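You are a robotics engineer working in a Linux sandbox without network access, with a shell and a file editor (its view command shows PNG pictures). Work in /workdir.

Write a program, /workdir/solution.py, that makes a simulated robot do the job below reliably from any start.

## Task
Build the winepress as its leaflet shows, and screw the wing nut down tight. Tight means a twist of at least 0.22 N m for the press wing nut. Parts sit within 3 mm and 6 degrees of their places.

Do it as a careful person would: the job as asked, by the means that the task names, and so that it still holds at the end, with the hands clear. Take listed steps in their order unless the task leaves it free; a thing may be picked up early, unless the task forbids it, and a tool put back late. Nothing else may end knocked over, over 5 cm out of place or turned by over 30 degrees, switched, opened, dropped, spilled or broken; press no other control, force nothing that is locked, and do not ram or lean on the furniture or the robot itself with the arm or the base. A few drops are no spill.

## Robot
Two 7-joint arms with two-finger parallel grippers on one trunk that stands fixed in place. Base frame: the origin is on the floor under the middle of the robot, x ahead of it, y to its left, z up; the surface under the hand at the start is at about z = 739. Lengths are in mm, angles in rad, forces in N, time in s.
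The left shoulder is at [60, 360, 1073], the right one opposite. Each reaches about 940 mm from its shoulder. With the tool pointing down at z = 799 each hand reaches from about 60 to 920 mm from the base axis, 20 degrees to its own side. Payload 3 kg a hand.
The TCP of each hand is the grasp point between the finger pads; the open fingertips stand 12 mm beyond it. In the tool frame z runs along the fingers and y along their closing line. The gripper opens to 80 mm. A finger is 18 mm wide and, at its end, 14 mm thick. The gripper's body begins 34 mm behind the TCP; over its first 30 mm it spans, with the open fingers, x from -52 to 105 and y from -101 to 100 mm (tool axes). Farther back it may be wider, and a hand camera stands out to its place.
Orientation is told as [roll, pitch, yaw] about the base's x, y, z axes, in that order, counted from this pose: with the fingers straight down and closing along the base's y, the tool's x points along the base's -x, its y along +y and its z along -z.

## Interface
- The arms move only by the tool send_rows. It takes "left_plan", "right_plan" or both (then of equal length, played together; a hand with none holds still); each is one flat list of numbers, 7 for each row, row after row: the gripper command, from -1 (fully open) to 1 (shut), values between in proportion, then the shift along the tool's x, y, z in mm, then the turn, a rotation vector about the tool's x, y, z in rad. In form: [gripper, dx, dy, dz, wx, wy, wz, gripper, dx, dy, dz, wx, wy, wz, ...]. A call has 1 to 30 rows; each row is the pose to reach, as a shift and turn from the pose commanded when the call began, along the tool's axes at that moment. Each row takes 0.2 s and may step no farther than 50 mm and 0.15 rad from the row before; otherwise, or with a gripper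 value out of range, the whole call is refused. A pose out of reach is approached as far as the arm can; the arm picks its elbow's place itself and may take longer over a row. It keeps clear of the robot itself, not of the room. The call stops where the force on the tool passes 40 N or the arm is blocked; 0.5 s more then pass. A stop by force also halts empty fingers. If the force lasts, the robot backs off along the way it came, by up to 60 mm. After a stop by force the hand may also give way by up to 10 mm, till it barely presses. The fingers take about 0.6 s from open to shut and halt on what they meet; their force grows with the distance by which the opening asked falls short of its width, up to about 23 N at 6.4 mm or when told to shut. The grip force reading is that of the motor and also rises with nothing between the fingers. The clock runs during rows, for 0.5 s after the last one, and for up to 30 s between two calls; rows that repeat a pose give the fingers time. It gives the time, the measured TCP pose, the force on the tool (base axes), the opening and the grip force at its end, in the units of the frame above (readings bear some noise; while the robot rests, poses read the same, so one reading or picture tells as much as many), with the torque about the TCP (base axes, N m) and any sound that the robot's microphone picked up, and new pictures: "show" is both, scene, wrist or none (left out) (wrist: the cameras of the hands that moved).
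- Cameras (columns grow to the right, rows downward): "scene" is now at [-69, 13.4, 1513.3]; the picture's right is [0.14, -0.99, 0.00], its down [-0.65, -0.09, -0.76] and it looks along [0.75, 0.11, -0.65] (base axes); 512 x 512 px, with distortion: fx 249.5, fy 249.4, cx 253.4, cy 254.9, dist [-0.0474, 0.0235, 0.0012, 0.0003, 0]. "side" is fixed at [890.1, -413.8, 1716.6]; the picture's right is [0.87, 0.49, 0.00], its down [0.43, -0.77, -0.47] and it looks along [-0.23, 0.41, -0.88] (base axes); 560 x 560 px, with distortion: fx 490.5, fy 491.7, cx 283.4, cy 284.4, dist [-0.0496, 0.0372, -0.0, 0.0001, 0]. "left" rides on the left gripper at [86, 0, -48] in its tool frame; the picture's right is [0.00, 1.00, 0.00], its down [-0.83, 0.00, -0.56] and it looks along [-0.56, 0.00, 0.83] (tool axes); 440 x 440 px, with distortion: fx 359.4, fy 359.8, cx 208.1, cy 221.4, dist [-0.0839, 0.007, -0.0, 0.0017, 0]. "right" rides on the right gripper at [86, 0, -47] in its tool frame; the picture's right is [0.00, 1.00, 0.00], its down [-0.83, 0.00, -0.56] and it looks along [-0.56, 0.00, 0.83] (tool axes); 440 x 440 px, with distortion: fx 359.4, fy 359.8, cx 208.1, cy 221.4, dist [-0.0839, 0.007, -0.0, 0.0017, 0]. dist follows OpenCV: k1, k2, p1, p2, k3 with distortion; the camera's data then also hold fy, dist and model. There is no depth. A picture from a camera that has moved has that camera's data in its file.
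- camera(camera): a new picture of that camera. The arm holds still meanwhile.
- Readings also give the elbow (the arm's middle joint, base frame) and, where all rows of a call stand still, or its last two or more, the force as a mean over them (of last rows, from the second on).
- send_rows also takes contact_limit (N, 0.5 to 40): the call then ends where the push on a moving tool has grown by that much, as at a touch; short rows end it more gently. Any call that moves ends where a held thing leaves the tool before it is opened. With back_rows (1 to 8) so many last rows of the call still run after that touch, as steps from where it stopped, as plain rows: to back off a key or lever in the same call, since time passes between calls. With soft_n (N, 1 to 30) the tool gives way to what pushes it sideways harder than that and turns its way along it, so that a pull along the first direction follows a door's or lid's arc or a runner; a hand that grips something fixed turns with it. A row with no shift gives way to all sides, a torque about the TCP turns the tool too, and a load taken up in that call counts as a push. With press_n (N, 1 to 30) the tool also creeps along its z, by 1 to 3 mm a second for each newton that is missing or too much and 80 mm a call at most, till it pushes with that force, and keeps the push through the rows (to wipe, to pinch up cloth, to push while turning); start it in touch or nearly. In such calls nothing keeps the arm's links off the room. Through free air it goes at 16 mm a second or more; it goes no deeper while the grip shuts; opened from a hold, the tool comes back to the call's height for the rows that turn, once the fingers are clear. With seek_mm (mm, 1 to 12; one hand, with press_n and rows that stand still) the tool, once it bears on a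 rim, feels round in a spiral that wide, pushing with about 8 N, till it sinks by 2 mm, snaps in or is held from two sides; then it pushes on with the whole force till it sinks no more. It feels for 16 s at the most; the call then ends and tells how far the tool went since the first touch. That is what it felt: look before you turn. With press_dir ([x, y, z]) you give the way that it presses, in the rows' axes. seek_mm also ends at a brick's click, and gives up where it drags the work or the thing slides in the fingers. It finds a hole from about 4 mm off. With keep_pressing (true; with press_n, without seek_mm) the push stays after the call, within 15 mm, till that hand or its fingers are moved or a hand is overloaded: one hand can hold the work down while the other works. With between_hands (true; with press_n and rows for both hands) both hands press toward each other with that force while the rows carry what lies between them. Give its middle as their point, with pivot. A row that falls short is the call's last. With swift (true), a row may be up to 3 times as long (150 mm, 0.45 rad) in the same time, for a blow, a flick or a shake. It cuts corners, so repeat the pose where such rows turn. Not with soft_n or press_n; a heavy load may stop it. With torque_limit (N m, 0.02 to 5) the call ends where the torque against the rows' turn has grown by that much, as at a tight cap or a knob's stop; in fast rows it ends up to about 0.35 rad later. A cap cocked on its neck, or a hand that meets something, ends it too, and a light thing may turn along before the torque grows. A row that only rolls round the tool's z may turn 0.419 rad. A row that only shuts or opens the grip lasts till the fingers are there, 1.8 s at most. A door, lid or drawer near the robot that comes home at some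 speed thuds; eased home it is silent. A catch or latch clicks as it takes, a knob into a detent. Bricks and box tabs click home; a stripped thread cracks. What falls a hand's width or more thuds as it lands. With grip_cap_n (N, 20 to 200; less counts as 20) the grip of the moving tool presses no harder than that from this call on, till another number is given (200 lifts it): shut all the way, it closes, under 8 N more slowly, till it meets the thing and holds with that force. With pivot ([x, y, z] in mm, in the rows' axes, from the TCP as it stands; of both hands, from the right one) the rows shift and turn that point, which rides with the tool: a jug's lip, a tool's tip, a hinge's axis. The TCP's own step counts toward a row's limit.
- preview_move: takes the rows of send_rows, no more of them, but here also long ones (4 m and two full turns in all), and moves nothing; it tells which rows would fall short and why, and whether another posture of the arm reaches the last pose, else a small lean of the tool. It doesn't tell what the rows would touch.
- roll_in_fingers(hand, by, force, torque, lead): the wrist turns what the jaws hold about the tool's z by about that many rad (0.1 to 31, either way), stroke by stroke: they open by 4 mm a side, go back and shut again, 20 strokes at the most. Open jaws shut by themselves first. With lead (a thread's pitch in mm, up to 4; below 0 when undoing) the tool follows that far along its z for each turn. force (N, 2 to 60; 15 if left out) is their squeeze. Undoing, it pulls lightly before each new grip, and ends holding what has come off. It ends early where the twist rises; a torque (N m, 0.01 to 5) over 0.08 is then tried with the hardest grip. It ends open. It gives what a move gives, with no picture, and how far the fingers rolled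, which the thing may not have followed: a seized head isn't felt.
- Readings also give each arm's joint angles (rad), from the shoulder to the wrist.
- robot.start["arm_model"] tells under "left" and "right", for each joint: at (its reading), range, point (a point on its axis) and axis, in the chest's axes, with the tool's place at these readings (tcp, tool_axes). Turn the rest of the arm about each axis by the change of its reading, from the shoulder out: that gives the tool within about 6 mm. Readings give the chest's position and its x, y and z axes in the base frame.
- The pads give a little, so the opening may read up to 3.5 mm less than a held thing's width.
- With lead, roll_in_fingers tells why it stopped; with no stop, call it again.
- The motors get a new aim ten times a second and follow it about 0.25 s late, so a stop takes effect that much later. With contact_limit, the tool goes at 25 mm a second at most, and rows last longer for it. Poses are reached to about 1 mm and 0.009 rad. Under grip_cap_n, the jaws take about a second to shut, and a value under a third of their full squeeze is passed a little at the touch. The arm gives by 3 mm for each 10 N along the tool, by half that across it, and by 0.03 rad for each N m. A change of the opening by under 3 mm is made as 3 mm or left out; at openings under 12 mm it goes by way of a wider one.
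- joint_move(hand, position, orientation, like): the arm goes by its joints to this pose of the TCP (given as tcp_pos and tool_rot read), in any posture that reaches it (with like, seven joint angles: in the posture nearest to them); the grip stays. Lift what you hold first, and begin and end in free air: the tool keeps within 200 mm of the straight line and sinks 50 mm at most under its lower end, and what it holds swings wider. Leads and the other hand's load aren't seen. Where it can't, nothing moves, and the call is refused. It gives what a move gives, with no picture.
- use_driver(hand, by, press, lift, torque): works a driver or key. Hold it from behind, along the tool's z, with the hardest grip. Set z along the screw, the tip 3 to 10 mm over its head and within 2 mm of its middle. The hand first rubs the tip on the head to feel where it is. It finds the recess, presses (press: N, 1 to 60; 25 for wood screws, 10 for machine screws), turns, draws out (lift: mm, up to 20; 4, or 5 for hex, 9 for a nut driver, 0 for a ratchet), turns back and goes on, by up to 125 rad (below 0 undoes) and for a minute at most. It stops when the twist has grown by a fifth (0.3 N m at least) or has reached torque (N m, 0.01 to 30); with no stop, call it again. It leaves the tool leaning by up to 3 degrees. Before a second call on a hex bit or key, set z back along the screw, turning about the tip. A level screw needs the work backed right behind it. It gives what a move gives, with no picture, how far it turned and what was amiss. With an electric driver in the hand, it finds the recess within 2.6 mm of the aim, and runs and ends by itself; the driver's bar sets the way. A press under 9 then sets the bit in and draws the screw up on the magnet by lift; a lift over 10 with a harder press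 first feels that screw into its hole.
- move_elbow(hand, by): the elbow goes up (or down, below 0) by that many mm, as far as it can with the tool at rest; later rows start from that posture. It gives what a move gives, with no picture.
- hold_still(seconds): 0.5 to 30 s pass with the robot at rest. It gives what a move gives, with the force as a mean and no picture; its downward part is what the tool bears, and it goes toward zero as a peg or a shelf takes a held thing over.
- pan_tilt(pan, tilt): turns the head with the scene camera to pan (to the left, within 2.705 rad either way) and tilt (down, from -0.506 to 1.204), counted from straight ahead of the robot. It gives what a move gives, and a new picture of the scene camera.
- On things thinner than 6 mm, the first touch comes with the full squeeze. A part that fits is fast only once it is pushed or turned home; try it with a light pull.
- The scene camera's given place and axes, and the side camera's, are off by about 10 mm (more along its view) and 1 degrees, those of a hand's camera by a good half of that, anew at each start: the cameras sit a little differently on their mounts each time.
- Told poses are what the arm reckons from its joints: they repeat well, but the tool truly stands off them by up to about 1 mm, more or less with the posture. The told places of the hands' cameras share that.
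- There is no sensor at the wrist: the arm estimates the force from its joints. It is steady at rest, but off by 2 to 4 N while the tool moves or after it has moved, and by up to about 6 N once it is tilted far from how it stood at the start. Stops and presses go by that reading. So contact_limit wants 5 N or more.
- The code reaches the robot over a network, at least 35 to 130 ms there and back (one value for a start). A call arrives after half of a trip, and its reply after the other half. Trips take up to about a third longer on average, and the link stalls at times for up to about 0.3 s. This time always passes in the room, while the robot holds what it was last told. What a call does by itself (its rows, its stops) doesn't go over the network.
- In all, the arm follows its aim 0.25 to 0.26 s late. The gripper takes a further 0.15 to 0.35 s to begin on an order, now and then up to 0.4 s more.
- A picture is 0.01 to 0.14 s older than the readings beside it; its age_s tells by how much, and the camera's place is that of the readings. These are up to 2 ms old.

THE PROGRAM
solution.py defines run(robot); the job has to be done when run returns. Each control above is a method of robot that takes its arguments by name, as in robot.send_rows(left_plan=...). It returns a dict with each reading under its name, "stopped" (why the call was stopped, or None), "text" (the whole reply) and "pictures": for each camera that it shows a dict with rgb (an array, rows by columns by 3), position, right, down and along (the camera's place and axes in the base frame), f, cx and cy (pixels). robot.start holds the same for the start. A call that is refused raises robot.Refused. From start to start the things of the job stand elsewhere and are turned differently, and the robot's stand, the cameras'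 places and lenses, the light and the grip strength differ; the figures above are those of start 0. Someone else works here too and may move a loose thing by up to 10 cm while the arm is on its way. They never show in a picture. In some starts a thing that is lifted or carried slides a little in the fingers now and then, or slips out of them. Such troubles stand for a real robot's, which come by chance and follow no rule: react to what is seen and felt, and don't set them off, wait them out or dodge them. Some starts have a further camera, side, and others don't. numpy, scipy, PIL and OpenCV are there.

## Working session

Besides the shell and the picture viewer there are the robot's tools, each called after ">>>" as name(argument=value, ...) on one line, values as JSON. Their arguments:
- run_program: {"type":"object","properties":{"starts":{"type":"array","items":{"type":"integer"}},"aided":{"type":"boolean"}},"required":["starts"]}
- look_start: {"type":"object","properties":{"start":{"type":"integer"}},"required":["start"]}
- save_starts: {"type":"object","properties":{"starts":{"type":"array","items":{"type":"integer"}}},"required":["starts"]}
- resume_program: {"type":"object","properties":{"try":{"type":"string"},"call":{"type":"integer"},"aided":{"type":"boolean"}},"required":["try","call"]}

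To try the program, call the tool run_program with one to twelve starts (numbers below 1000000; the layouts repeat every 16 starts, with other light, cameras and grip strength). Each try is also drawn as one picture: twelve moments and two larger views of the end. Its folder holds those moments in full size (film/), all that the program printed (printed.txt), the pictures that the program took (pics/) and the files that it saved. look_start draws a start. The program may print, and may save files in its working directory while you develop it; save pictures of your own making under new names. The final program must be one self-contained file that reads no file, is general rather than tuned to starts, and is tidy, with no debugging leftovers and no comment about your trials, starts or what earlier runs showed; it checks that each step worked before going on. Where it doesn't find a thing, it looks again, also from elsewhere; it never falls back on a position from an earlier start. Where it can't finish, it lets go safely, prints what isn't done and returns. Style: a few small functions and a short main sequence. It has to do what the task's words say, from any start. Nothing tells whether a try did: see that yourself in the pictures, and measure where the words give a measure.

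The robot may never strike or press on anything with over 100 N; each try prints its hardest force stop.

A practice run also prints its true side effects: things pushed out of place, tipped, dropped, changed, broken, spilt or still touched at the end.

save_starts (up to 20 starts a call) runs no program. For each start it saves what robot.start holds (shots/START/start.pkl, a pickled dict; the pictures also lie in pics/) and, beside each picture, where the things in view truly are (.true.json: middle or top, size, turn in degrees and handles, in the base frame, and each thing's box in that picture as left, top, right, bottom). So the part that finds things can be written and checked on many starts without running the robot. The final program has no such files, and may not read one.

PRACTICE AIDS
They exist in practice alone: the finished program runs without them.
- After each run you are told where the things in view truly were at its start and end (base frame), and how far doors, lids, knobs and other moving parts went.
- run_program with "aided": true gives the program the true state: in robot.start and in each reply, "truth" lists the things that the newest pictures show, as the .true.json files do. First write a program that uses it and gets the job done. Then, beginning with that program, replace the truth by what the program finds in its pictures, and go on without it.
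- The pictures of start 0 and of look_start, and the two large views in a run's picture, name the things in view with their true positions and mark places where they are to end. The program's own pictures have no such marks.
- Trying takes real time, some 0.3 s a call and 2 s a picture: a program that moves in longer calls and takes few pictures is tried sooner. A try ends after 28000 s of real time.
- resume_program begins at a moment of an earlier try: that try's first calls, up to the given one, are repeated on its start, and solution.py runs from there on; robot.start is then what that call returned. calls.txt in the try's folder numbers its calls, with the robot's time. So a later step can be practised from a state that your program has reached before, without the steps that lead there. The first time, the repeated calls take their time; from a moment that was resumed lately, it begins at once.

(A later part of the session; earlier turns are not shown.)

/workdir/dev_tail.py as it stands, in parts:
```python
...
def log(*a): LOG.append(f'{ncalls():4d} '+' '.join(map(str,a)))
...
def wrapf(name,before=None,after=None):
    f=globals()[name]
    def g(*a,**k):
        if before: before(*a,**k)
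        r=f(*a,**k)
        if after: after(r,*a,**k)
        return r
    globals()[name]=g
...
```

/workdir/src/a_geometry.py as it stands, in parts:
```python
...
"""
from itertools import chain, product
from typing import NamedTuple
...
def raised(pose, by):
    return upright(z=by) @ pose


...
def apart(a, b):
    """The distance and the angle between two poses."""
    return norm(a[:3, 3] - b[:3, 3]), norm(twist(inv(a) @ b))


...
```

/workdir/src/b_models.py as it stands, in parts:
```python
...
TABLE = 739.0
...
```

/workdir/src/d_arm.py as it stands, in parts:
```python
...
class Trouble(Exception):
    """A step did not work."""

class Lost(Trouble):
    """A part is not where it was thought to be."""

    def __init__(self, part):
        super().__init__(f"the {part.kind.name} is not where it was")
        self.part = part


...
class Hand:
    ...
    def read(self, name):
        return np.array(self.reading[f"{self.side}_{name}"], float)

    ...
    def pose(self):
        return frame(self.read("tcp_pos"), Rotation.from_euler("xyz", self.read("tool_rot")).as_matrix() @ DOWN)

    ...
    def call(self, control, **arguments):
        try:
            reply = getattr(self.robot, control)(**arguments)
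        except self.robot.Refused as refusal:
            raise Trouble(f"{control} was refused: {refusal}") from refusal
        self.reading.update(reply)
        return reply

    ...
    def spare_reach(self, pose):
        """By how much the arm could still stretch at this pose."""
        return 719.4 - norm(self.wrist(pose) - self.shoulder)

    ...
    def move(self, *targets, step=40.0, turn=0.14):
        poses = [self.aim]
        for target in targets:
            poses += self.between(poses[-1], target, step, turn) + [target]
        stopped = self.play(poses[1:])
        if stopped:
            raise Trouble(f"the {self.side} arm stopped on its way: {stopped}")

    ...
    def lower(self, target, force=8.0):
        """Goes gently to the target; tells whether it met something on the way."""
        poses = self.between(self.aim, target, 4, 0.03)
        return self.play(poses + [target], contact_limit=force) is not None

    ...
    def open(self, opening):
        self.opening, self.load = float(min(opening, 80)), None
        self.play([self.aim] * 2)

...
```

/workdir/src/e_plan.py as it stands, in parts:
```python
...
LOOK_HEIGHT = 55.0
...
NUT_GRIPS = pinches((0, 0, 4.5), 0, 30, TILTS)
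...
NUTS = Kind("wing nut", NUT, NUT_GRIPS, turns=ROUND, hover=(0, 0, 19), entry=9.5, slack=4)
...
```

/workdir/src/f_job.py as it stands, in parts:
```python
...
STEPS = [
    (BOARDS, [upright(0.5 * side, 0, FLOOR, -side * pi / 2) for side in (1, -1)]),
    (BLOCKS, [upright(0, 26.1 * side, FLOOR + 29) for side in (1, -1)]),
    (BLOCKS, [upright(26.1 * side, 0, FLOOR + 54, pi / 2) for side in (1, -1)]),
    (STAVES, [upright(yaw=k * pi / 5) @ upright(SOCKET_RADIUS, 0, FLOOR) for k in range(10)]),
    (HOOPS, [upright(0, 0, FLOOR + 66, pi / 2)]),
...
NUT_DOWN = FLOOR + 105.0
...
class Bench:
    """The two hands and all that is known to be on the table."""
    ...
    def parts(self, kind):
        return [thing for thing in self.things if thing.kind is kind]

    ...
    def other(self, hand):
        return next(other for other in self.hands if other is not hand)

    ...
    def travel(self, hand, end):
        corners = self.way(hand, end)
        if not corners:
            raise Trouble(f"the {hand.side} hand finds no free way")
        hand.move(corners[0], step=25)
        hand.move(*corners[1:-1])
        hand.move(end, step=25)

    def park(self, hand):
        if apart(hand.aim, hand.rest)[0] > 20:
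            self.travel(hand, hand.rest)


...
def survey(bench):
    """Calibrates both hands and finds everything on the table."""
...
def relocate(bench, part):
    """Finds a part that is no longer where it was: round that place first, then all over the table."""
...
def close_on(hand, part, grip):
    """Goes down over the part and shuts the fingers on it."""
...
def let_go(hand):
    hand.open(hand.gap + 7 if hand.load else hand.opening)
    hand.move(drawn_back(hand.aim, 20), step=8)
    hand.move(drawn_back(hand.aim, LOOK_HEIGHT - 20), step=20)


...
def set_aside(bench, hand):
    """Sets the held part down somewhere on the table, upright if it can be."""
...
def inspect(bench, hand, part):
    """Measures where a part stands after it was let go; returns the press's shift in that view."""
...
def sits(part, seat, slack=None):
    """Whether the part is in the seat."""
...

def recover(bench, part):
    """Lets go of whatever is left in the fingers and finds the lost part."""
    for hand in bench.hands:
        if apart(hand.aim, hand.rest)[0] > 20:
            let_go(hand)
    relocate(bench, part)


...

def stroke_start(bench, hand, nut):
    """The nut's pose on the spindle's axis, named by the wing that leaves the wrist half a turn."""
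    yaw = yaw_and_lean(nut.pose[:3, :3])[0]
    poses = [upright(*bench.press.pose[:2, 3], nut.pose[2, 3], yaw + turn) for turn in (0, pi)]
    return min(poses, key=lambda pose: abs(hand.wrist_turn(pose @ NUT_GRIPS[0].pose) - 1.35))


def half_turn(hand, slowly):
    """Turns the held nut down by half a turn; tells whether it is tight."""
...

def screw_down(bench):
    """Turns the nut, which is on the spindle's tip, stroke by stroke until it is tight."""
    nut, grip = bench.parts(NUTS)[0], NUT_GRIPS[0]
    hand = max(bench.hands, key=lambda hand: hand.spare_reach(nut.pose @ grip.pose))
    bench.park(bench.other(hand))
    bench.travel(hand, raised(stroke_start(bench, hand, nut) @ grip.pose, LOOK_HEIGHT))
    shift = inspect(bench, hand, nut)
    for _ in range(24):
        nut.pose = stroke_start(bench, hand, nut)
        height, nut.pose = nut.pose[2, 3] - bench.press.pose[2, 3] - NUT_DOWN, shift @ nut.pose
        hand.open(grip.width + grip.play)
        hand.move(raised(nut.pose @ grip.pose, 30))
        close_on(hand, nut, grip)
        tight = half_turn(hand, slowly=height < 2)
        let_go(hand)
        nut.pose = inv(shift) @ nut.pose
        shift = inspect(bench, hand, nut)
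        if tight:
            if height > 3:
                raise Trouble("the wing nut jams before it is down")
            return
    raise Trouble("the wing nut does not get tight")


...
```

```bash
cd /workdir && cat src/c_vision.py
```

```text
# ----------------------------------------------------------------------------------------- seeing

EDGE_NOISE = 1.5
CELL = 2.0


class View:
    """A picture of a hand camera."""

    def __init__(self, picture, hand):
        axes = np.array([picture["right"], picture["down"], picture["along"]]).T
        self.told = frame(picture["position"], Rotation.from_matrix(axes).as_matrix())
        self.hand, self.tool = hand, hand.pose
        self.focal = np.array([picture["f"], picture.get("fy", picture["f"])])
        self.centre = np.array([picture["cx"], picture["cy"]])
        self.lens = np.array(picture.get("dist", np.zeros(5)), float)
        colour = cv2.GaussianBlur(np.log(picture["rgb"].astype(np.float32) + 12), (0, 0), 0.7)
        grey = colour.mean(2, keepdims=True)
        self.image = np.dstack([grey, 2 * (colour - grey)])
        self.tint = cv2.blur(colour[..., :1] - colour[..., 1:], (2, 2))
        self.fingers = Solid([box(*np.add(b, (-1.5, 1.5, 0, 0, -1, 1))) for b in finger_boxes(hand.gap)])

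    @property
    def pose(self):
        return self.told @ self.hand.mount

    def pixels(self, points):
        local = apply(inv(self.pose), points)
        x, y = np.clip(local[..., :2] / np.maximum(local[..., 2:], 1), -1.5, 1.5).T
        k1, k2, p1, p2, k3 = self.lens
        r = x * x + y * y
        scale = 1 + r * (k1 + r * (k2 + r * k3))
        bent = [x * scale + 2 * p1 * x * y + p2 * (r + 2 * x * x), y * scale + p1 * (r + 2 * y * y) + 2 * p2 * x * y]
        return np.array(bent).T * self.focal + self.centre

    def coloured(self, colour):
        """1 on and next to the pixels of that colour."""
        distances = {name: norm(self.tint - self.hand.table_tint - tint, axis=2) for name, tint in TINTS.items()}
        mask = (distances[colour] < np.min(list(distances.values()), axis=0) + 0.03).astype(np.uint8)
        return cv2.dilate(cv2.medianBlur(mask, 3), np.ones((5, 5))).astype(np.float32)

    def cover(self, solids, margin=0):
        """The pixels that these convex solids cover."""
        mask = np.zeros(self.image.shape[:2], np.uint8)
        for corners in solids:
            cv2.fillConvexPoly(mask, cv2.convexHull(self.pixels(corners).round().astype(np.int32)), 1)
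        return cv2.dilate(mask, np.ones((2 * margin + 1,) * 2))

    def open_pixels(self, hidden=()):
        """1 where neither a finger nor one of the hidden things is in the way."""
        things = [(self.fingers, self.tool), *hidden]
        mask = 1 - self.cover([apply(pose, corners) for shape, pose in things for corners in shape.corners], margin=3)
        return cv2.erode(mask, np.ones((5, 5)), borderValue=0).astype(np.float32)

    def visible(self, shape, pose, others=()):
        """The indices of the shape's edge points that show as edges in this picture."""
        eye = apply(inv(pose), self.pose[:3, 3])
        sight = eye - shape.points
        sight /= norm(sight, axis=1, keepdims=True)
        face1, face2 = (sight * shape.n1).sum(1), (sight * shape.n2).sum(1)
        facing = np.where(shape.sharp, np.maximum(face1, face2) > 0.12, face1 * face2 < 0)
        pixels = self.pixels(apply(pose, shape.points))
        seen = np.flatnonzero(facing & ((pixels > 3) & (pixels < np.subtract(self.image.shape[1::-1], 4))).all(1))
        for other, place in [(self.fingers, self.tool), (shape, pose), *others]:
            relative = inv(place) @ pose
            seen = seen[~other.hides(apply(relative, eye), apply(relative, shape.points[seen]))]
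        return seen

    def profiles(self, pixels, normals, offsets):
        """The strength of edges across the normals, at these offsets from the pixels."""
        line = pixels[:, None] + offsets[:, None] * normals[:, None]
        across, along = 0.5 * normals[:, None], 1.3 * normals[:, None, ::-1] * [1, -1]
        step = sum(sample(self.image, line + k * along + across) - sample(self.image, line + k * along - across)
                   for k in (-1, 0, 1))
        return norm(step, axis=2) / 3


def sample(image, pixels):
    return cv2.remap(image, pixels.astype(np.float32), None, cv2.INTER_CUBIC)


class Belief:
    """What is known of some unknowns: their mean and covariance."""

    def __init__(self, spread):
        self.mean, self.cov = np.zeros(len(spread)), np.diag(np.square(spread))

    def update(self, view, shape, place, others=()):
        """Fits the shape, which stands at place(unknowns), to a view. Returns how many of its
        edge points lie on edges of the picture, and how many should."""
        x, cov, root = self.mean, self.cov, np.linalg.cholesky(self.cov)
        for reach in (0, 3, 2, 1.5, 1.5):
            if reach in (0, 3):
                seen = view.visible(shape, place(x), others)
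            if len(seen) < 20:
                return np.zeros(2)
            pixels, normals, slopes = linearise(view, shape, seen, place, x)
            if not reach:
                x = x + rough_step(view, pixels, normals, slopes, cov)
                continue
            offsets, strengths = nearest_edges(view, pixels, normals, reach)
            step = np.zeros(len(x))
            for _ in range(4):
                weights = strengths / (1 + (4 * (offsets - slopes @ step) / reach) ** 2) / EDGE_NOISE ** 2
                cov = inv(inv(self.cov) + slopes.T @ (weights[:, None] * slopes))
                step = cov @ (slopes.T @ (weights * offsets) + inv(self.cov) @ (self.mean - x))
            x = x + step
        self.mean, self.cov = x, cov
        hits = (strengths * (abs(offsets - slopes @ step) < 0.8)) @ importance(slopes @ root)
        coloured = sample(view.coloured(shape.colour), pixels[None]).mean()
        return np.array([hits * min(1, coloured / 0.75), len(seen)])


def linearise(view, shape, seen, place, x):
    """The edge points' pixels and normals, and how each unknown moves them along the normals."""
    points = shape.points[seen]
    pixels = view.pixels(apply(place(x), points))
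    tangents = view.pixels(apply(place(x), points + shape.tangents[seen] / 2)) - pixels
    normals = tangents[:, ::-1] * [-1, 1] / (norm(tangents, axis=1, keepdims=True) + 1e-9)
    slopes = [((view.pixels(apply(place(x + 1e-4 * unit), points)) - pixels) * normals).sum(1) / 1e-4
              for unit in np.eye(len(x))]
    return pixels, normals, np.array(slopes).T


def importance(slopes):
    """How much each edge point tells that the others don't; short edges get their say this way."""
    shares = (slopes @ inv(slopes.T @ slopes + 20 * np.eye(slopes.shape[1])) * slopes).sum(1) + 1e-9
    return shares / shares.mean()


def rough_step(view, pixels, normals, slopes, cov):
    """Tries many likely changes of the unknowns; returns the one that puts most points on edges."""
    some = slice(None, None, len(pixels) // 500 + 1)
    slopes, root = slopes[some], np.linalg.cholesky(cov)
    reach = int(np.clip(3 * norm(slopes @ root, axis=1).max(), 4, 60))
    edges = view.profiles(pixels[some], normals[some], np.arange(-reach, reach + 0.1, 0.5))
    edges = np.maximum(edges - cv2.blur(edges, (17, 1)), 0)
    edges *= importance(slopes @ root)[:, None] / (edges + 0.03)
    random, best = np.random.default_rng(0), np.zeros((1, len(cov)))
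    for spread in (1.2, 0.5, 0.25, 0.12):
        tries = np.vstack([best, best[random.integers(len(best), size=1500)]
                           + spread * random.normal(size=(1500, len(cov)))])
        columns = np.clip(2 * (tries @ (slopes @ root).T + reach) + 0.5, 0, 4 * reach).astype(int)
        blurred = cv2.GaussianBlur(edges, (0, 1), max(1, 0.2 * spread * reach))
        merit = blurred[np.arange(len(edges)), columns].mean(1) * np.exp(-0.008 * (tries ** 2).sum(1))
        best = tries[np.argsort(-merit)[:20]]
    return root @ best[0]


def nearest_edges(view, pixels, normals, reach):
    """The offset to the best edge near each pixel, and its clearness from 0 to 1."""
    offsets = np.arange(-reach - 0.5, reach + 0.6, 0.5)
    edges = view.profiles(pixels, normals, offsets)
    before, here, after = edges[:, :-2], edges[:, 1:-1], edges[:, 2:]
    merit = np.sqrt(here) * np.exp(-0.7 * (offsets[1:-1] / reach) ** 2) * ((here >= before) & (here > after))
    best = np.arange(len(pixels)), merit.argmax(1)
    shift = 0.25 * (before - after)[best] / np.minimum((before - 2 * here + after)[best], -1e-6)
    found = merit[best] > 0
    return (offsets[1:-1][best[1]] + shift) * found, np.clip((here[best] - 0.012) / 0.04, 0, 1) * found


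def fit(shape, pose, views, spread, others=(), axes=None):
    """The best pose near the given one, and the share of the shape's edges that the views confirm.
    The spread is that of the shifts and turns in the frame axes, by default a level one at the pose."""
    axes = frame(pose[:3, 3]) if axes is None else axes
    belief = Belief(spread)

    def place(x):
        return axes @ nudge(x) @ inv(axes) @ pose

    hits, points = sum(belief.update(view, shape, place, others) for view in views)
    return place(belief.mean), hits / max(points, 40)


class Search:
    """Looks for a shape on a stretch of the table, by the level edges that several views show."""

    def __init__(self, shape, views, area, known=()):
        self.shape, self.views = shape, views
        self.grid = np.moveaxis(np.mgrid[area[0]:area[1]:CELL, area[2]:area[3]:CELL], 0, 2)
        self.masks = [np.dstack([view.open_pixels(known), view.coloured(shape.colour)]) for view in views]
        self.levels = {}

    def edge_maps(self, height):
        """For each of 12 directions, how clearly an edge of that direction shows in each cell."""
        if height not in self.levels:
            points = np.dstack([self.grid, np.full(self.grid.shape[:2], TABLE + height)])
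            angles = np.arange(12)[:, None, None].astype(np.float32) * pi / 12
            total, count = 0, 0.2
            for view, mask in zip(self.views, self.masks):
                pixels = view.pixels(points)
                flat = sample(view.image, pixels)
                free, coloured = np.moveaxis(sample(mask, pixels) > 0.7, 2, 0)
                gx, gy = cv2.Sobel(flat, -1, 0, 1, scale=1 / 8), cv2.Sobel(flat, -1, 1, 0, scale=1 / 8)
                cos, sin = (gy * gy - gx * gx).sum(2), -2 * (gx * gy).sum(2)
                size = np.hypot(cos, sin) + 1e-9
                match = np.maximum((cos * np.cos(2 * angles) + sin * np.sin(2 * angles)) / size, 0) ** 2
                total, count = total + match * (free * coloured * size / (size + 0.002)), count + free
            self.levels[height] = (total / count).astype(np.float32)
        return self.levels[height]

    def candidates(self, rest, count):
        """The likeliest poses of the shape, lying on the table as rest tells, with their merits."""
        shape = self.shape
        points, tangents = apply(rest, shape.points), shape.tangents @ rest[:3, :3].T
        upward = np.maximum(shape.n1 @ rest[2, :3], shape.n2 @ rest[2, :3]) > 0.4
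        keep = np.flatnonzero(upward & shape.sharp & (abs(tangents[:, 2]) < 0.25) & (points[:, 2] < 120))
        keep = keep[~shape.hides(apply(inv(rest), [0, 0, 1e4]), shape.points[keep])]
        keep = keep[np.random.default_rng(0).permutation(len(keep))[:240]]
        points, directions = points[keep], np.arctan2(tangents[keep, 1], tangents[keep, 0])
        pad, (rows, columns) = int(norm(points[:, :2], axis=1).max() / CELL) + 2, self.grid.shape[:2]
        heights = (points[:, 2] / 3).round() * 3
        maps = {h: np.pad(self.edge_maps(h), ((0, 0), (pad, pad), (pad, pad))) for h in set(heights)}
        best, best_yaw = np.zeros((2, rows, columns), np.float32)
        for yaw in np.arange(-pi, pi, 1.3 / pad):
            merit = np.zeros((rows, columns), np.float32)
            cells = (turned(points, yaw)[:, :2] / CELL).round().astype(int) + pad
            for (i, j), height, direction in zip(cells, heights, np.round((directions + yaw) * 12 / pi)):
                merit += maps[height][int(direction) % 12, i:i + rows, j:j + columns]
            best_yaw[merit > best] = yaw
            best = np.maximum(best, merit)
        peaks = np.argwhere(best == cv2.dilate(best, np.ones((9, 9))))
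        peaks = sorted(map(tuple, peaks), key=lambda cell: -best[cell])[:count]
        return [(upright(*self.grid[cell], TABLE, best_yaw[cell]) @ rest, best[cell] / len(points)) for cell in peaks]


class Hunt:
    """Looks for a part that may lie any way up, also on other things, by the edges in several views
    that none of the known things accounts for."""

    def __init__(self, shape, views, known):
        self.shape, self.views, self.random = shape, views, np.random.default_rng(0)
        self.distances = [self.strange_edges(view, known) for view in views]
        self.some = self.random.choice(np.flatnonzero(shape.sharp), 70, replace=False)

    def strange_edges(self, view, known):
        """For each of 8 directions, each pixel's distance to such an edge of that direction."""
        gx, gy = cv2.Sobel(view.image, -1, 1, 0, scale=1 / 8), cv2.Sobel(view.image, -1, 0, 1, scale=1 / 8)
        doubled = ((gx + 1j * gy) ** 2).sum(2)
        slope = 1000 * np.sqrt(doubled)
        edges = cv2.Canny(slope.real.astype(np.int16), slope.imag.astype(np.int16), 15, 30, L2gradient=True) > 0
        free = view.open_pixels() * view.coloured(self.shape.colour)
        for shape, pose in known:
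            seen = view.visible(shape, pose, [other for other in known if other[1] is not pose])
            ends = [view.pixels(apply(pose, shape.points[seen] + k * shape.tangents[seen])) for k in (-1.5, 1.5)]
            cv2.polylines(free, list(np.stack(ends, 1).round().astype(np.int32)), False, 0, thickness=4)
        masks = [edges & (free > 0) & (np.cos(np.angle(doubled) - pi - k * pi / 4) > 0.6) for k in range(8)]
        return np.array([cv2.distanceTransform((~mask).astype(np.uint8), cv2.DIST_L2, 3) for mask in masks])

    def look_up(self, index, points, tangents=None):
        """How far the points are from strange edges in one view, in mm, and which are in its picture."""
        view, distances = self.views[index], self.distances[index]
        pixels = view.pixels(points)
        cells = np.clip(pixels.round(), 0, np.subtract(distances.shape[:0:-1], 1)).astype(int)
        if tangents is None:
            distances = distances.min(0)[cells[..., 1], cells[..., 0]]
        else:
            way = view.pixels(points + tangents) - pixels
            directions = (np.arctan2(way[..., 1], way[..., 0]) * 8 / pi).round().astype(int) % 8
            distances = distances[directions, cells[..., 1], cells[..., 0]]
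        return distances * norm(points - view.pose[:3, 3], axis=-1) / view.focal[0], (abs(cells - pixels) < 1).all(-1)

    def seeds(self, area, count):
        """Points in the room, drawn where the views agree on a strange edge."""
        points = np.mgrid[area[0]:area[1]:4, area[2]:area[3]:4, TABLE + 2:TABLE + 170:4].reshape(3, -1).T
        total, views = 0, 0.7
        for index in range(len(self.views)):
            distances, inside = self.look_up(index, points)
            total, views = total + inside * np.exp(-(distances / 2.5) ** 2), views + inside
        chances = (total / views) ** 5 + 1e-12
        return self.random.choice(points, count, p=chances / chances.sum())

    def merits(self, places, turns, blur):
        """The share of the shape's edges that lie near strange ones, for each of many poses."""
        shape, axes = self.shape, turns.as_matrix()
        points, tangents = (v[self.some] @ axes.transpose(0, 2, 1) for v in (shape.points, shape.tangents))
        total, count = 0, 20
        for index, view in enumerate(self.views):
            sight = (view.pose[:3, 3] - places)[:, None] @ axes - shape.points[self.some]
            facing = np.maximum((sight * shape.n1[self.some]).sum(2), (sight * shape.n2[self.some]).sum(2)) > 0
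            distances, inside = self.look_up(index, points + places[:, None], tangents)
            total += (facing * inside / (1 + (distances / blur) ** 2)).sum(1)
            count += (facing * inside).sum(1)
        sunk = np.maximum(TABLE - 2 - places[:, 2] - points[..., 2].min(1), 0)
        return total / count - 0.02 * sunk

    def guesses(self, seeds, ups):
        """Poses with a point of the shape at each seed; half of them have one of the ups upward."""
        count, random = len(seeds), self.random
        directions = np.where(random.random((count, 1)) < 0.5, random.choice(ups, count), random.normal(size=(count, 3)))
        polar = np.arctan2(np.hypot(*directions.T[:2]), directions[:, 2])
        angles = [random.uniform(-pi, pi, count), -polar, -np.arctan2(directions[:, 1], directions[:, 0])]
        turns = Rotation.from_euler("ZYZ", np.transpose(angles))
        return seeds - turns.apply(random.choice(self.shape.points, count)), turns

    def candidates(self, area, ups):
        """The likeliest poses: many guesses, of which the best are improved step by step."""
        places, turns = self.guesses(self.seeds(area, 60000), ups)
        merits = np.concatenate([self.merits(places[i:i + 3000], turns[i:i + 3000], 5) for i in range(0, 60000, 3000)])
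        middle = self.shape.bounds.mean(0)
        for keep, size in zip(np.geomspace(200, 12, 16).astype(int), np.geomspace(6, 0.8, 16)):
            best = np.argsort(-merits)[:keep].repeat(30)
            steps = size * self.random.normal(size=(len(best), 6)) * (self.random.random((len(best), 6)) < 0.5)
            steps[::30] = 0
            middles = places[best] + turns[best].apply(middle + steps[:, :3])
            turns = turns[best] * Rotation.from_rotvec(steps[:, 3:] / 25)
            places = middles - turns.apply(middle)
            merits = self.merits(places, turns, 0.7 + 0.7 * size)
            best = merits.reshape(-1, 30).argmax(1) + 30 * np.arange(keep)
            places, turns, merits = places[best], turns[best], merits[best]
        return [frame(place, axes) for place, axes in zip(places, turns.as_matrix())]
```

```bash
cd /workdir && cat src/e_plan.py; cat mk.py devlib.py dev_tail.py x3.py lg.py
```

```text
# --------------------------------------------------------------------------------------- planning

LOOK_HEIGHT = 55.0


class Grip(NamedTuple):
    """A way to hold a part: the tool's pose in the part's frame, the width between the pads and how
    much wider they open on the way to it. A rough grip only serves to shift the part on the table."""
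    pose: np.ndarray
    width: float
    cost: float
    play: float
    rough: bool


def pinches(centre, yaw, width, tilts, offset=0.0, cost=0.0, play=14.0, rough=False):
    """Grips from both sides that close across the yaw, with the fingertips down to the centre's
    height. Offset and tilt both go away from the camera's side."""
    poses = [frame((offset, 0, 11.5 * np.cos(t) + 9 * abs(np.sin(t))), spin([0, t, 0]) @ DOWN) for t in tilts]
    return [Grip(upright(*centre, yaw + side) @ pose, width, cost + abs(tilt) - 0.2 * tilt, play, rough)
            for side in (0, pi) for pose, tilt in zip(poses, tilts)]


def swivels(centres, turn, width, cost=1.0):
    """Rough grips from all round the closing line, which the turn takes from the part's y axis."""
    return [Grip(frame(centre, spin(turn) @ spin([0, angle, 0])) @ upright(z=-back, yaw=side),
                 width, cost + 0.05 * back, 14.0, True)
            for centre in centres for angle in np.arange(36) * pi / 18 for side in (0, pi) for back in (3, 8)]


def resting(shape, up):
    """The pose of a shape that rests on level ground with this direction upward."""
    axes = Rotation.align_vectors([[0, 0, 1]], [up])[0].as_matrix()
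    low, high = np.sort(np.vstack(shape.corners) @ axes.T, axis=0)[[0, -1]]
    return frame([*-(low + high)[:2] / 2, -low[2]], axes)


class Kind(NamedTuple):
    """A sort of part. It looks the same after each of its turns. It comes in over its seat at hover,
    begins to engage entry mm above the seat, is let go slide mm above it, and sits if it is then seen
    within slack mm. When it has fallen over it is righted with the further grips, by way of the
    poses in which one of the ups points upward."""
    name: str
    shape: Shape
    grips: list
    turns: tuple = (0, pi)
    hover: tuple = (0, 0, 16)
    entry: float = 5.0
    slide: float = 0.0
    slack: float = 2.5
    further_grips: list = []
    ups: tuple = ()


ROUND = tuple(np.arange(12) * pi / 6)
TILTS = (0, 0.2, -0.2, 0.35, -0.35, 0.5, -0.5)
BOARD_GRIPS = [*pinches((0, 25.65, 20.5), 0, 20.1, (0.3, 0.4, 0.55), offset=26),
               *pinches((0, 25.65, 20.5), 0, 20.1, TILTS, cost=0.5)]
BLOCK_GRIPS = [*pinches((0, 0, 8), 0, 20.2, (0.3, 0.4, 0.55), offset=26),
               *pinches((0, 0, 8), 0, 20.2, TILTS, cost=0.5),
               *pinches((0, 0, 26), pi / 2, 30, TILTS, cost=2, play=8, rough=True),
               *pinches((39.9, 0, 26), pi / 2, 5, TILTS, cost=4, play=8, rough=True),
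               *pinches((-39.9, 0, 26), pi / 2, 5, TILTS, cost=4, play=8, rough=True)]
BLOCK_SWIVELS = [*swivels([(-28, 0, 13), (0, 0, 15), (28, 0, 13)], (0, 0, 0), 20.2),
                 *swivels([(-10, 0, 15), (10, 0, 15)], (pi / 2, 0, 0), 30)]
STAVE_GRIPS = [*pinches((0, 0, 80), pi / 2, 10, (0, 0.15, -0.15, 0.3, -0.3)),
               *pinches((0, 0, 70), 0, 34, TILTS, cost=0.6)]
STAVE_SWIVELS = [*swivels([(0, 0, z) for z in (12, 45, 78)], (0, 0, 0), 34),
                 *swivels([(0, 0, z) for z in (12, 42, 83)], (0, 0, pi / 2), 10)]
HOOP_GRIPS = [grip for x in (-91.5, 91.5) for grip in pinches((x, 0, 8), pi / 2, 29, TILTS)]
LUG_GRIPS = pinches((0, 0, 4), 0, 12, TILTS, offset=-94)
PLATE_GRIPS = [grip for yaw in ROUND[:6] for grip in pinches((0, 0, 8), yaw, 34, (*TILTS, 0.62, 0.75))]
NUT_GRIPS = pinches((0, 0, 4.5), 0, 30, TILTS)

BOARDS = Kind("board", BOARD, BOARD_GRIPS, turns=(0,), hover=(0, 7, 27), entry=18)
BLOCKS = Kind("block", BLOCK, BLOCK_GRIPS, further_grips=BLOCK_SWIVELS,
              ups=((1, 0, 0), (-1, 0, 0), (0, 1, 0), (0, -1, 0), (0, 0, -1)))
STAVES = Kind("stave", STAVE, STAVE_GRIPS, hover=(0, 0, 27), entry=18, slide=5, slack=4.5,
              further_grips=STAVE_SWIVELS, ups=((1, 0, 0.095), (-1, 0, 0.095)))
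HOOPS = Kind("hoop", HOOP, HOOP_GRIPS, hover=(0, 0, 42), entry=32, slide=25.5, slack=1.6)
PLATES = Kind("plate", PLATE, PLATE_GRIPS, turns=ROUND, hover=(0, 0, 50), entry=41)
NUTS = Kind("wing nut", NUT, NUT_GRIPS, turns=ROUND, hover=(0, 0, 19), entry=9.5, slack=4)


class Thing:
    """Something on the table; a part has a kind."""

    def __init__(self, shape, pose, kind=None):
        self.shape, self.pose, self.kind = shape, pose, kind

    @property
    def middle(self):
        return apply(self.pose, self.shape.bounds.mean(0))

    @property
    def fallen(self):
        return self.pose[2, 2] < 0.99


class Move(NamedTuple):
    """A hand takes a part to a goal: a seat, or a place on the table."""
    hand: Hand
    part: Thing
    grip: Grip
    goal: np.ndarray
    to_seat: bool

    @property
    def release(self):
        """The part's pose when it is let go."""
        return raised(self.goal, self.part.kind.slide * self.to_seat)


def gripper_boxes(gap):
    return np.array(finger_boxes(gap) + [np.add(b, (-2, 2) * 3) for b in BODY_BOXES])


def load_box(shape, held):
    """The box round a held part, in the tool frame."""
    corners = apply(held, np.vstack(shape.corners))
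    return np.array([corners.min(0), corners.max(0)]).T.ravel()


def drawn_back(pose, by):
    """The tool's pose moved upward, but square to the line on which the fingers close."""
    way = [0, 0, 1] - pose[2, 1] * pose[:3, 1]
    return frame(by * way / norm(way)) @ pose


def release_gap(grip):
    return grip.width + 6


class Room:
    """The things that a hand has to keep clear of."""

    def __init__(self, things):
        self.cloud = np.vstack([apply(thing.pose, thing.shape.cloud) for thing in things]).astype(np.float32)

    def clearance(self, pose, boxes, floor=TABLE):
        """How near the boxes, which ride on the pose, come to anything, up to 25 mm."""
        middles, halves = (boxes[:, 1::2] + boxes[:, ::2]) / 2, (boxes[:, 1::2] - boxes[:, ::2]) / 2
        lowest = (apply(pose, middles)[:, 2] - halves @ abs(pose[2, :3])).min()
        if lowest < floor:
            return 0.0
        near = apply(inv(pose), self.cloud[self.cloud[:, 2] > lowest - 25])
        near = near[((near > boxes[:, ::2].min(0) - 25) & (near < boxes[:, 1::2].max(0) + 25)).all(1)]
        gaps = [np.square(np.maximum(abs(near - middle) - half, 0)).sum(1).min(initial=625)
                for middle, half in zip(middles, halves)]
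        return min(np.sqrt(min(gaps)), lowest - floor)

    def hazard(self, hand, pose, gap):
        """The cost of going down to a pose with the fingers so wide; infinite if it can't be done."""
        lean = np.arccos(np.clip(-pose[2, 2], -1, 1))
        if lean > 0.95 or not (hand.reaches(pose) and hand.reaches(drawn_back(pose, LOOK_HEIGHT))):
            return np.inf
        least, boxes = 25.0, gripper_boxes(gap)
        for height in (0, 12, 25, 45, 70, 100):
            least = min(least, self.clearance(drawn_back(pose, height), boxes))
            if least < 0.5:
                return np.inf
        if norm(self.cloud - hand.wrist(pose), axis=1).min() < 85:
            return np.inf
        stretch = 30 - hand.spare_reach(drawn_back(pose, LOOK_HEIGHT))
        excess = [3 - least, stretch, abs(hand.wrist_turn(pose)) - 2.7, lean - 0.55]
        return np.maximum(excess, 0) @ [0.3, 0.02, 2, 2]

    def route(self, hand, start, end, boxes, margin):
        """The corners of the lowest free way up, across and down, or None. Where the arm can't go as
        high as that at full stretch, the way across bends in toward the shoulder."""
        ups = [[pose] + [raised(pose, by) for by in range(12, 360, 12) if hand.spare_reach(raised(pose, by)) > margin]
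               for pose in (start, end)]
        for bend, height in product((0, 60, 150), min(start[2, 3], end[2, 3]) + np.arange(0, 360, 12)):
            up, over = (min(poses, key=lambda pose: abs(pose[2, 3] - height)) for poses in ups)
            way = hand.between(up, over, 15, 0.12)
            corners = [up, over]
            if bend:
                middle = way[len(way) // 2]
                inward = (hand.shoulder - middle[:3, 3]) * [1, 1, 0]
                corners.insert(1, raised(frame(bend * inward / norm(inward)) @ middle, max(0, height - middle[2, 3])))
                way = hand.between(up, corners[1], 15, 0.12) + hand.between(corners[1], over, 15, 0.12)
            if (all(hand.spare_reach(pose) > margin / 2 for pose in way)
                    and all(self.clearance(pose, boxes, TABLE + 30) > 6 + margin for pose in [up, *way[::-1]])):
                return [*corners, end]
        return None


def grip_costs(bench, part, poses, grips, taking):
    """For each pose of the part, each hand and each grip, the cost of taking or leaving it there."""
    others = [thing for thing in bench.things if thing is not part]
    rooms = (Room([*others, Thing(part.shape, pose)]) for pose in poses)
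    return np.array([[[room.hazard(hand, pose @ grip.pose, grip.width + grip.play if taking else release_gap(grip))
                       for grip in grips] for hand in bench.hands] for pose, room in zip(poses, rooms)])


def seat_costs(bench, part, goals, grips):
    """For each goal in the press, each hand and each grip, the cost of setting the part in. The goals
    are left to the hand that is nearer to them."""
    costs = grip_costs(bench, part, [raised(goal, part.kind.slide) for goal in goals], grips, taking=False)
    distances = np.array([[norm(goal[:2, 3] - hand.shoulder[:2]) for hand in bench.hands] for goal in goals])
    bias = np.maximum(0, 0.9 + 0.004 * (distances - distances[:, ::-1]))
    return costs + bias[..., None] + [np.inf if grip.rough else 0 for grip in grips]


def best_move(bench, part, grips, goals, costs, to_seat, limit=99.0):
    """The cheapest move of the part for which there is a free way, given the costs at its goals."""
    turns = np.array([apart(part.pose, goal)[1] for goal in goals])[:, None, None]
    costs = costs + grip_costs(bench, part, [part.pose], grips, taking=True) + [g.cost for g in grips] + 0.05 * turns
    room = bench.room(part)
    for goal, hand, grip in zip(*np.unravel_index(np.argsort(costs, axis=None)[:25], costs.shape)):
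        if costs[goal, hand, grip] > limit:
            break
        move = Move(bench.hands[hand], part, grips[grip], goals[goal], to_seat)
        boxes = np.vstack([gripper_boxes(move.grip.width), load_box(part.shape, inv(move.grip.pose))])
        if room.route(move.hand, part.pose @ move.grip.pose, move.release @ move.grip.pose, boxes, margin=8):
            return move
    return None


def free_places(bench, part, ups):
    """Poses in which the part could wait on the table, at the few spots with the most room."""
    cloud = bench.room(part).cloud[::5, :2]
    spots = np.array(list(product(range(590, 860, 20), range(-380, 520, 20))))
    spaces = np.array([norm(cloud - spot, axis=1).min() for spot in spots])
    merits, chosen = np.minimum(spaces, 150) - 0.1 * norm(spots - (650, 100), axis=1), []
    for index in np.argsort(-merits):
        roomy = spaces[index] > norm(part.shape.bounds[1, :2]) + 20
        if roomy and len(chosen) < 5 and all(norm(spots[index] - spot) > 130 for spot in chosen):
            chosen.append(spots[index])
    rests = [resting(part.shape, up) for up in [(0, 0, 1), *ups]]
    return [upright(*spot, TABLE, yaw) @ rest for spot in chosen for rest in rests for yaw in np.arange(8) * pi / 4]


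def detour(bench, part, goals):
    """The first move of the cheapest chain of moves by way of the table to one of the goals, or None."""
    grips = part.kind.grips + (part.kind.further_grips if part.fallen else [])
    places = free_places(bench, part, part.kind.ups if part.fallen else ())
    waits = grip_costs(bench, part, places, grips, taking=True)
    moves = waits + [grip.cost + 2 for grip in grips]
    onward = (moves + seat_costs(bench, part, goals, grips).min(0)).min((1, 2))
    for _ in range(3):
        onward = np.minimum(onward, (moves + (waits + onward[:, None, None]).min(0)).min((1, 2)))
    return best_move(bench, part, grips, places, waits + onward[:, None, None], to_seat=False)


def plan(bench, parts, seats):
    """The next move: a part straight to a seat, the farthest part first, or else a detour."""
    kind = parts[0].kind
    goals = [seat @ upright(yaw=turn) for seat in seats for turn in kind.turns]
    parts = sorted(parts, key=lambda part: -min(norm(part.pose[:2, 3] - h.shoulder[:2]) for h in bench.hands))
    costs = seat_costs(bench, parts[0], goals, kind.grips)
    moves = chain((best_move(bench, part, kind.grips, goals, costs, to_seat=True, limit=3.5) for part in parts),
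                  (detour(bench, part, goals) for part in parts[::-1]))
    return next(filter(None, moves), None)


"""mk.py final | dev [run_dir call] [extra.py]"""
import sys,glob,pickle
a=sys.argv[1:]
s=''.join(open(f).read() for f in sorted(glob.glob('src/*.py'))).rstrip()+'\n'
if a[0]=='dev':
    s+=open('devlib.py').read()+open('dev_tail.py').read()
    if len(a)>2:
        s+=f"BASE={a[2]}\nRESUME=[m for n,m in pickle.load(open('/workdir/{a[1]}/rec.pkl','rb'))[2] if n=={a[2]}][0]\n"
    if a[-1].endswith('.py'): s+=open(a[-1]).read()
open('solution.py','w').write(s); compile(s,'solution.py','exec')
import pickle, cv2, numpy as np, time
class Recorder:
    """Wraps the robot; keeps every call and reply."""
    def __init__(s,robot):
        s._r=robot; s.start=robot.start; s.Refused=robot.Refused; s.calls=[]; s.marks=[]
    def __getattr__(s,name):
        f=getattr(s._r,name)
        def g(**kw):
            try: rep=f(**kw)
            except s.Refused as e:
                s.calls.append((name,kw,('refused',str(e)))); raise
            s.calls.append((name,kw,pack(rep))); return rep
        return g
    def save(s,path='rec.pkl'): pickle.dump((pack(s.start),s.calls,s.marks),open(path,'wb'))
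def pack(rep):
    rep=dict(rep)
    if rep.get('pictures'): rep['pictures']={c:{**p,'rgb':cv2.imencode('.png',np.ascontiguousarray(p['rgb']))[1]} for c,p in rep['pictures'].items()}
    return rep
def unpack(rep):
    rep=dict(rep)
    if rep.get('pictures'): rep['pictures']={c:{**p,'rgb':cv2.imdecode(p['rgb'],1)} for c,p in rep['pictures'].items()}
    return rep
class Diverged(BaseException): pass
class Player:
    class Refused(Exception): pass
    def __init__(s,path,at=0):
        st,s.calls,s.marks=pickle.load(open(path,'rb')); s.start=unpack(st); s.i=at
    def __getattr__(s,name):
        def g(**kw):
            if s.i>=len(s.calls) or s.calls[s.i][0]!=name: raise Diverged(f'call {s.i+1}: {name}')
            rep=s.calls[s.i][2]; s.i+=1
            if isinstance(rep,tuple): raise s.Refused(rep[1])
            return unpack(rep)
        return g
# ---- dev only
import traceback, sys, os
LOG=[]; REC=None; LAST={}
def show(T):
    y,l=yaw_and_lean(T[:3,:3]); return f'[{T[0,3]:.1f} {T[1,3]:.1f} {T[2,3]:.1f} y{np.degrees(y):.0f} l{np.degrees(l[0]):.1f},{np.degrees(l[1]):.1f}]'
def vec(v,n=1): return '('+' '.join(f'{x:.{n}f}' for x in v)+')'
def ncalls(): return (REC.i if hasattr(type(REC),'Refused') else len(REC.calls))+globals().get('BASE',0)
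def log(*a): LOG.append(f'{ncalls():4d} '+' '.join(map(str,a)))
NAMES={id(v):k for k,v in list(globals().items()) if isinstance(v,Shape)}
FITS=[]; KEEP=False
_fit=fit
def fit(shape,pose,views,spread,others=(),axes=None):
    T,sc=_fit(shape,pose,views,spread,others,axes); LAST['score']=sc
    if axes is not None: LAST.setdefault('inhand',[]).append((sc,T))
    elif len(views)==1 and shape is not SPOUT:
        log('   fit',NAMES.get(id(shape)),f'{sc:.2f}',vec((T-pose)[:3,3]),vec(np.degrees(twist(T@inv(pose)))))
    return T,sc
_play=Hand.play
def play(s,poses,**o):
    try: r=_play(s,poses,**o)
    except Lost: log('SLIPPED',s.reading['stopped'],show(s.pose),s.gap); raise
    if r or 'seek_mm' in o: log('   play',s.side,o.keys(),str(r)[:75],'err',vec((s.pose-poses[-1])[:3,3]),'F',vec(s.read('force')),'z',round(s.pose[2,3],1))
    if 'seek_mm' in o: log('   seek',s.reading['text'][:400].replace('\n',' '))
    return r
Hand.play=play
def wrapf(name,before=None,after=None):
    f=globals()[name]
    def g(*a,**k):
        if before: before(*a,**k)
        r=f(*a,**k)
        if after: after(r,*a,**k)
        return r
    globals()[name]=g
def snap(b):
    K={id(v):k for k,v in globals().items() if isinstance(v,Kind)}
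    H=[{k:(dict(v) if k=='reading' else (b.things.index(v) if v else None) if k=='load' else v) for k,v in h.__dict__.items() if k!='robot'} for h in b.hands]
    for h in H: h['reading'].pop('pictures',None)
    return dict(things=[(NAMES[id(t.shape)],K.get(id(t.kind)),{k:v for k,v in t.__dict__.items() if k not in('shape','kind')}) for t in b.things],hands=H)
def restore(b,s):
    b.things=[]
    for sh,k,d in s['things']:
        t=Thing(globals()[sh],None,globals().get(k)); t.__dict__.update(d); b.things.append(t)
    b.press=b.things[0]
    for h,d in zip(b.hands,s['hands']):
        h.__dict__.update(d); h.load=b.things[d['load']] if d.get('load') else None
def mark(b,*a,**k):
    if not hasattr(type(REC),'Refused'):
        s=snap(b); s['arg']=[b.things.index(x) for x in a if isinstance(x,Thing) and x in b.things]; REC.marks.append((ncalls(),s))
def b_take(b,m): log('MOVE',m.part.kind.name,m.hand.side,f'w{m.grip.width} tilt {np.arcsin(m.grip.pose[2,0]):.2f}','' if m.to_seat else 'RELAY',show(m.part.pose),'->',show(m.goal))
for n in('advance','stroke_start','recover'): wrapf(n,mark)
wrapf('half_turn',None,lambda r,h,slowly:log('   half_turn',r,h.read('torque')[2]))
wrapf('take',b_take,lambda r,b,m:log('   gap',m.hand.gap,'force',m.hand.read('grip_force')))
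wrapf('set_in',None,lambda r,m,feel:log('   set_in' if r else 'NOT IN',round((m.hand.pose@m.hand.held-m.release)[2,3],1)))
wrapf('set_aside',lambda b,h:log('ASIDE'))
def b_refit(b,h,v): LAST['inhand']=[]; LAST['held']=h.held
def a_refit(r,b,h,v):
    T=v.tool@h.held; sc=[s for s,P in LAST['inhand'] if np.allclose(P,T)]; d=(h.held-LAST['held'])[:3,3]; a=np.degrees(twist(h.held@inv(LAST['held'])))
    log('   held' if sc and norm(d)<3.5 and norm(a)<3 else 'HELD',f'{sc[0]:.2f}' if sc else 'unseen %.2f'%max(s for s,_ in LAST['inhand']),vec(d),vec(a))
    if KEEP: FITS.append((ncalls(),v,h.load.shape,T))
wrapf('refit_load',b_refit,a_refit)
def truths(h,p):
    return [(t['centre'],t['yaw'],t['tilt']) for t in h.reading.get('truth',[]) or [] if norm(np.array(t['centre'])-p.middle)<15]
wrapf('inspect',None,lambda r,b,h,p:log('   stands',show(inv(b.press.pose)@p.pose if b.on_press(p) else p.pose),*truths(h,p)))
wrapf('hunt',lambda b,p,v,a:LAST.update(t=time.time()),lambda r,b,p,v,a:log('HUNT',p.kind.name,len(v),f'{r[1]:.2f}',show(r[0]),round(time.time()-LAST['t'])))
wrapf('relocate',None,lambda r,b,p:log('RELOCATED',vec(p.middle),*[truths(h,p) for h in b.hands]))
wrapf('calibrate',None,lambda r,h:log('calib',h.side,vec(h.mount[:3,3]),show(r)))
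wrapf('take_stock',None,lambda r,b,v:log('things',r,*[NAMES[id(t.shape)][:3]+vec(t.pose[:2,3],0) for t in b.things if t.kind is not STAVES]))
_survey=survey
def survey(b):
    LAST['bench']=b
    if not RESUME: return _survey(b)
    restore(b,RESUME)
    if RESUME.get('arg') and b.things[RESUME['arg'][0]].kind is not NUTS and RECOVER: recover(b,b.things[RESUME['arg'][0]])
RESUME=None; BASE=0; RECOVER=True
_run=run
def run(robot):
    global REC
    REC=robot if isinstance(robot,Player) else Recorder(robot)
    try: _run(REC)
    except Diverged as e: log('DIVERGED',e)
    except Exception as e: m='EXC '+repr(e)+' at '+' '.join(f'{f.name}:{f.lineno}' for f in traceback.extract_tb(e.__traceback__) if f.name!='g'); log(m); print(m)
    finally:
        if REC is not robot: REC.save(); open('log.txt','w').write('\n'.join(LOG)+'\n')

_call=Hand.call
def call(s,c,**a):
    r=_call(s,c,**a); t=[l for l in r['text'].split('\n') if any(w in l for w in ('sound','hear','thud','crack','click'))]
    if t: log('SOUND',*t)
    return r
Hand.call=call
# own drops, to collect pictures of fallen parts
def _run(robot):
    b=Bench(robot); restore(b,RESUME); rng=np.random.default_rng(SEED)
    for part in PICK(b):
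        seats=b.seats(part.kind)[:2] if part.kind is not STAVES else b.seats(STAVES)
        goals=[s@upright(yaw=t) for s in seats for t in part.kind.turns]; grips=part.kind.grips
        c=grip_costs(b,part,[part.pose],grips,True)[0]+[g.cost for g in grips]
        if c.min()==np.inf: log('skip'); continue
        h,g=np.unravel_index(c.argmin(),c.shape); m=Move(b.hands[h],part,grips[g],goals[0],True); hand=m.hand
        try: take(b,m)
        except Lost: log('lost'); let_go(hand); continue
        hand.move(raised(hand.aim,20),step=7); up=raised(hand.aim,rng.uniform(45,90))
        hand.move(frame([*rng.normal(size=2)*3,0])@up,step=25); hand.open(30+m.grip.width); robot.hold_still(seconds=1.5)
        try: recover(b,part)
        except Trouble as e: log('TROUBLE',e)
SEED=1
PICK=lambda b:[b.parts(STAVES)[i] for i in (2,7,0,9,4,5)]
def relocate(b,p):
    spot=p.middle; p.pose=raised(p.pose,-500); hunt_round(b,p,spot); log('RELOCATED',vec(p.middle),*[truths(h,p) for h in b.hands])
"""lg.py run from to : compact log"""
import sys,re
a,b=int(sys.argv[2]),int(sys.argv[3])
for l in open(f'runs/{sys.argv[1]}/log.txt'):
    if a<=int(l.split()[0])<=b and 'settle' not in l and 'fit PRESS' not in l:
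        l=re.sub(r'stopped in row (\d+) \(\w+ hand\): (.{22}).*?(err|\[)',r'row \1 \2 \3',l); print(re.sub(r' +',' ',l.rstrip())[:170])
```

```bash
cd /workdir && python - <<'E'
p='src/f_job.py'; s=open(p).read()
a=s.index('def recover(bench, part):'); b=s.index('def stroke_start(')
s=s[:a]+'''def empty_hands(bench):
    """Sets down what a hand still holds, and draws the fingers out of the work."""
    for hand in bench.hands:
        if hand.load:
            part = hand.load
            set_aside(bench, hand)
            inspect(bench, hand, part)
        elif hand.aim[2, 3] < TABLE + 230:
            let_go(hand)


def recover(bench, part):
    """Lets go of whatever is left in the fingers and finds the lost part."""
    for hand in bench.hands:
        if apart(hand.aim, hand.rest)[0] > 20:
            let_go(hand)
    relocate(bench, part)


def try_to(action, bench, *arguments):
    """Does the action and returns its result; if it goes wrong, gets ready for another try."""
    try:
        return action(bench, *arguments)
    except Lost as lost:
        recover(bench, lost.part)
    except Stuck:
        try_to(empty_hands, bench)
    return None


def fill(bench, kind, seats):
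    """Does one step of the leaflet."""
    seats = [bench.press.pose @ seat for seat in seats]
    for _ in range(2 * len(seats) + 10):
        empty = [seat for seat in seats if not any(sits(part, seat) for part in bench.parts(kind))]
        loose = [part for part in bench.parts(kind) if not any(sits(part, seat) for seat in bench.seats(kind))]
        if not empty:
            return
        if not loose:
            raise Trouble(f"a {kind.name} is missing")
        try_to(advance, bench, loose, empty)
    raise Trouble(f"not every {kind.name} is in its place")


'''+s[b:]
a=s.index('def screw_down(bench):')
s=s[:a]+'''def turn_nut(bench, nut):
    """Turns the nut, which is on the spindle, stroke by stroke; tells whether it got tight."""
    grip = NUT_GRIPS[0]
    hand = max(bench.hands, key=lambda hand: hand.spare_reach(nut.pose @ grip.pose))
    bench.park(bench.other(hand))
    bench.travel(hand, raised(stroke_start(bench, hand, nut) @ grip.pose, LOOK_HEIGHT))
    shift = inspect(bench, hand, nut)
    for _ in range(24):
        nut.pose = stroke_start(bench, hand, nut)
        height, nut.pose = nut.pose[2, 3] - bench.press.pose[2, 3] - NUT_DOWN, shift @ nut.pose
        hand.open(grip.width + grip.play)
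        hand.move(raised(nut.pose @ grip.pose, 30))
        close_on(hand, nut, grip)
        tight = half_turn(hand, slowly=height < 2)
        let_go(hand)
        nut.pose = inv(shift) @ nut.pose
        shift = inspect(bench, hand, nut)
        if tight:
            return height < 3
    return False


def screw_down(bench):
    """Screws the nut down tight."""
    nut = bench.parts(NUTS)[0]
    for _ in range(3):
        if norm((nut.pose - bench.press.pose)[:2, 3]) > 5:
            fill(bench, *STEPS[-1])
        if try_to(turn_nut, bench, nut):
            return
    raise Trouble("the wing nut is not screwed down tight")


def withdraw(bench):
    """Leaves nothing in the fingers and takes both hands away."""
    with suppress(Trouble):
        empty_hands(bench)
    for hand in bench.hands:
        with suppress(Trouble):
            if hand.load:
                hand.lower(raised(hand.aim, TABLE + 15 - hand.aim[2, 3]))
                let_go(hand)
            bench.park(hand)


def run(robot):
    bench = Bench(robot)
    try:
        survey(bench)
        for kind, seats in STEPS:
            fill(bench, kind, seats)
        screw_down(bench)
        print("The winepress is built and its wing nut is tight.")
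    except Trouble as trouble:
        print(f"The winepress is not finished: {trouble}.")
    withdraw(bench)
'''
s=s.replace('raise Trouble(f"the {hand.side} hand finds no free way")','raise Stuck(f"the {hand.side} hand finds no free way")')
open(p,'w').write(s)
p='src/d_arm.py'; s=open(p).read()
s=s.replace('''class Lost(Trouble):''','''class Stuck(Trouble):
    """An arm did not get where it was to go."""


class Lost(Trouble):''')
s=s.replace('raise Trouble(f"{control} was refused','raise Stuck(f"{control} was refused').replace('raise Trouble(f"the {self.side} arm stopped','raise Stuck(f"the {self.side} arm stopped')
open(p,'w').write(s)
p='src/a_geometry.py'; s=open(p).read()
s=s.replace("from itertools import","from contextlib import suppress\nfrom itertools import")
open(p,'w').write(s)
p='dev_tail.py'; s=open(p).read()
s=s.replace("wrapf('set_aside',","wrapf('empty_hands',lambda b:log('EMPTY_HANDS',repr(sys.exc_info()[1])))\nwrapf('set_aside',")
open(p,'w').write(s)
E
python mk.py dev
```

```text
(no output)
```

>>> run_program(starts=[19], aided=true)

```text
start 19: the program ran to its end; ended at 1201 s after 803 calls; force stops 0; side effects: none; picture: runs/021_start19/film.png
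truly, at the start (base frame, mm): press stave middle [655.0, 284.0, 798.0], turned 1.0 degrees; press stave middle [705.0, 285.0, 798.0], turned 1.0 degrees; press stave middle [755.0, 286.0, 798.0], turned 1.0 degrees; press stave middle [805.0, 287.0, 798.0], turned 1.0 degrees; press stave middle [855.0, 288.0, 798.0], turned 1.0 degrees; press stave middle [608.0, -103.0, 798.0], turned 1.0 degrees; press stave middle [658.0, -102.0, 798.0], turned 1.0 degrees; press stave middle [708.0, -101.0, 798.0], turned 1.0 degrees; press stave middle [758.0, -101.0, 798.0], turned 1.0 degrees; press stave middle [808.0, -100.0, 798.0], turned 1.0 degrees; press hoop middle [660.0, 479.0, 747.0], turned -6.0 degrees; half moon board middle [571.0, -254.0, 756.0], turned -77.0 degrees; half moon board middle [674.0, -238.0, 756.0], turned -92.0 degrees; notched press block middle [825.0, -166.0, 754.0], turned 7.0 degrees; notched press block middle [804.0, -225.0, 754.0], turned -7.0 degrees; notched press block middle [783.0, -274.0, 754.0], turned -12.0 degrees
truly, at the end (base frame, mm): press stave middle [776.0, 60.0, 844.0], turned -36.0 degrees; press stave middle [789.0, 100.0, 844.0], turned 0.0 degrees; press stave middle [665.0, 140.0, 844.0], turned -36.0 degrees; press stave middle [741.0, 165.0, 844.0], turned 72.0 degrees; press stave middle [699.0, 165.0, 844.0], turned -72.0 degrees; press stave middle [665.0, 60.0, 844.0], turned 36.0 degrees; press stave middle [651.0, 100.0, 844.0], turned 0.0 degrees; press stave middle [775.0, 141.0, 844.0], turned 36.0 degrees; press stave middle [699.0, 34.0, 844.0], turned 72.0 degrees; press stave middle [741.0, 35.0, 844.0], turned -72.0 degrees; press hoop middle [721.0, 100.0, 869.0], turned -91.0 degrees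; half moon board middle [690.0, 100.0, 812.0], turned 90.0 degrees; half moon board middle [750.0, 100.0, 812.0], turned -90.0 degrees; notched press block middle [746.0, 100.0, 864.0], turned -90.0 degrees; notched press block middle [694.0, 100.0, 864.0], turned -90.0 degrees; notched press block middle [720.0, 126.0, 839.0], turned 0.0 degrees
The winepress is not finished: there is no place to set the wing nut down.
```

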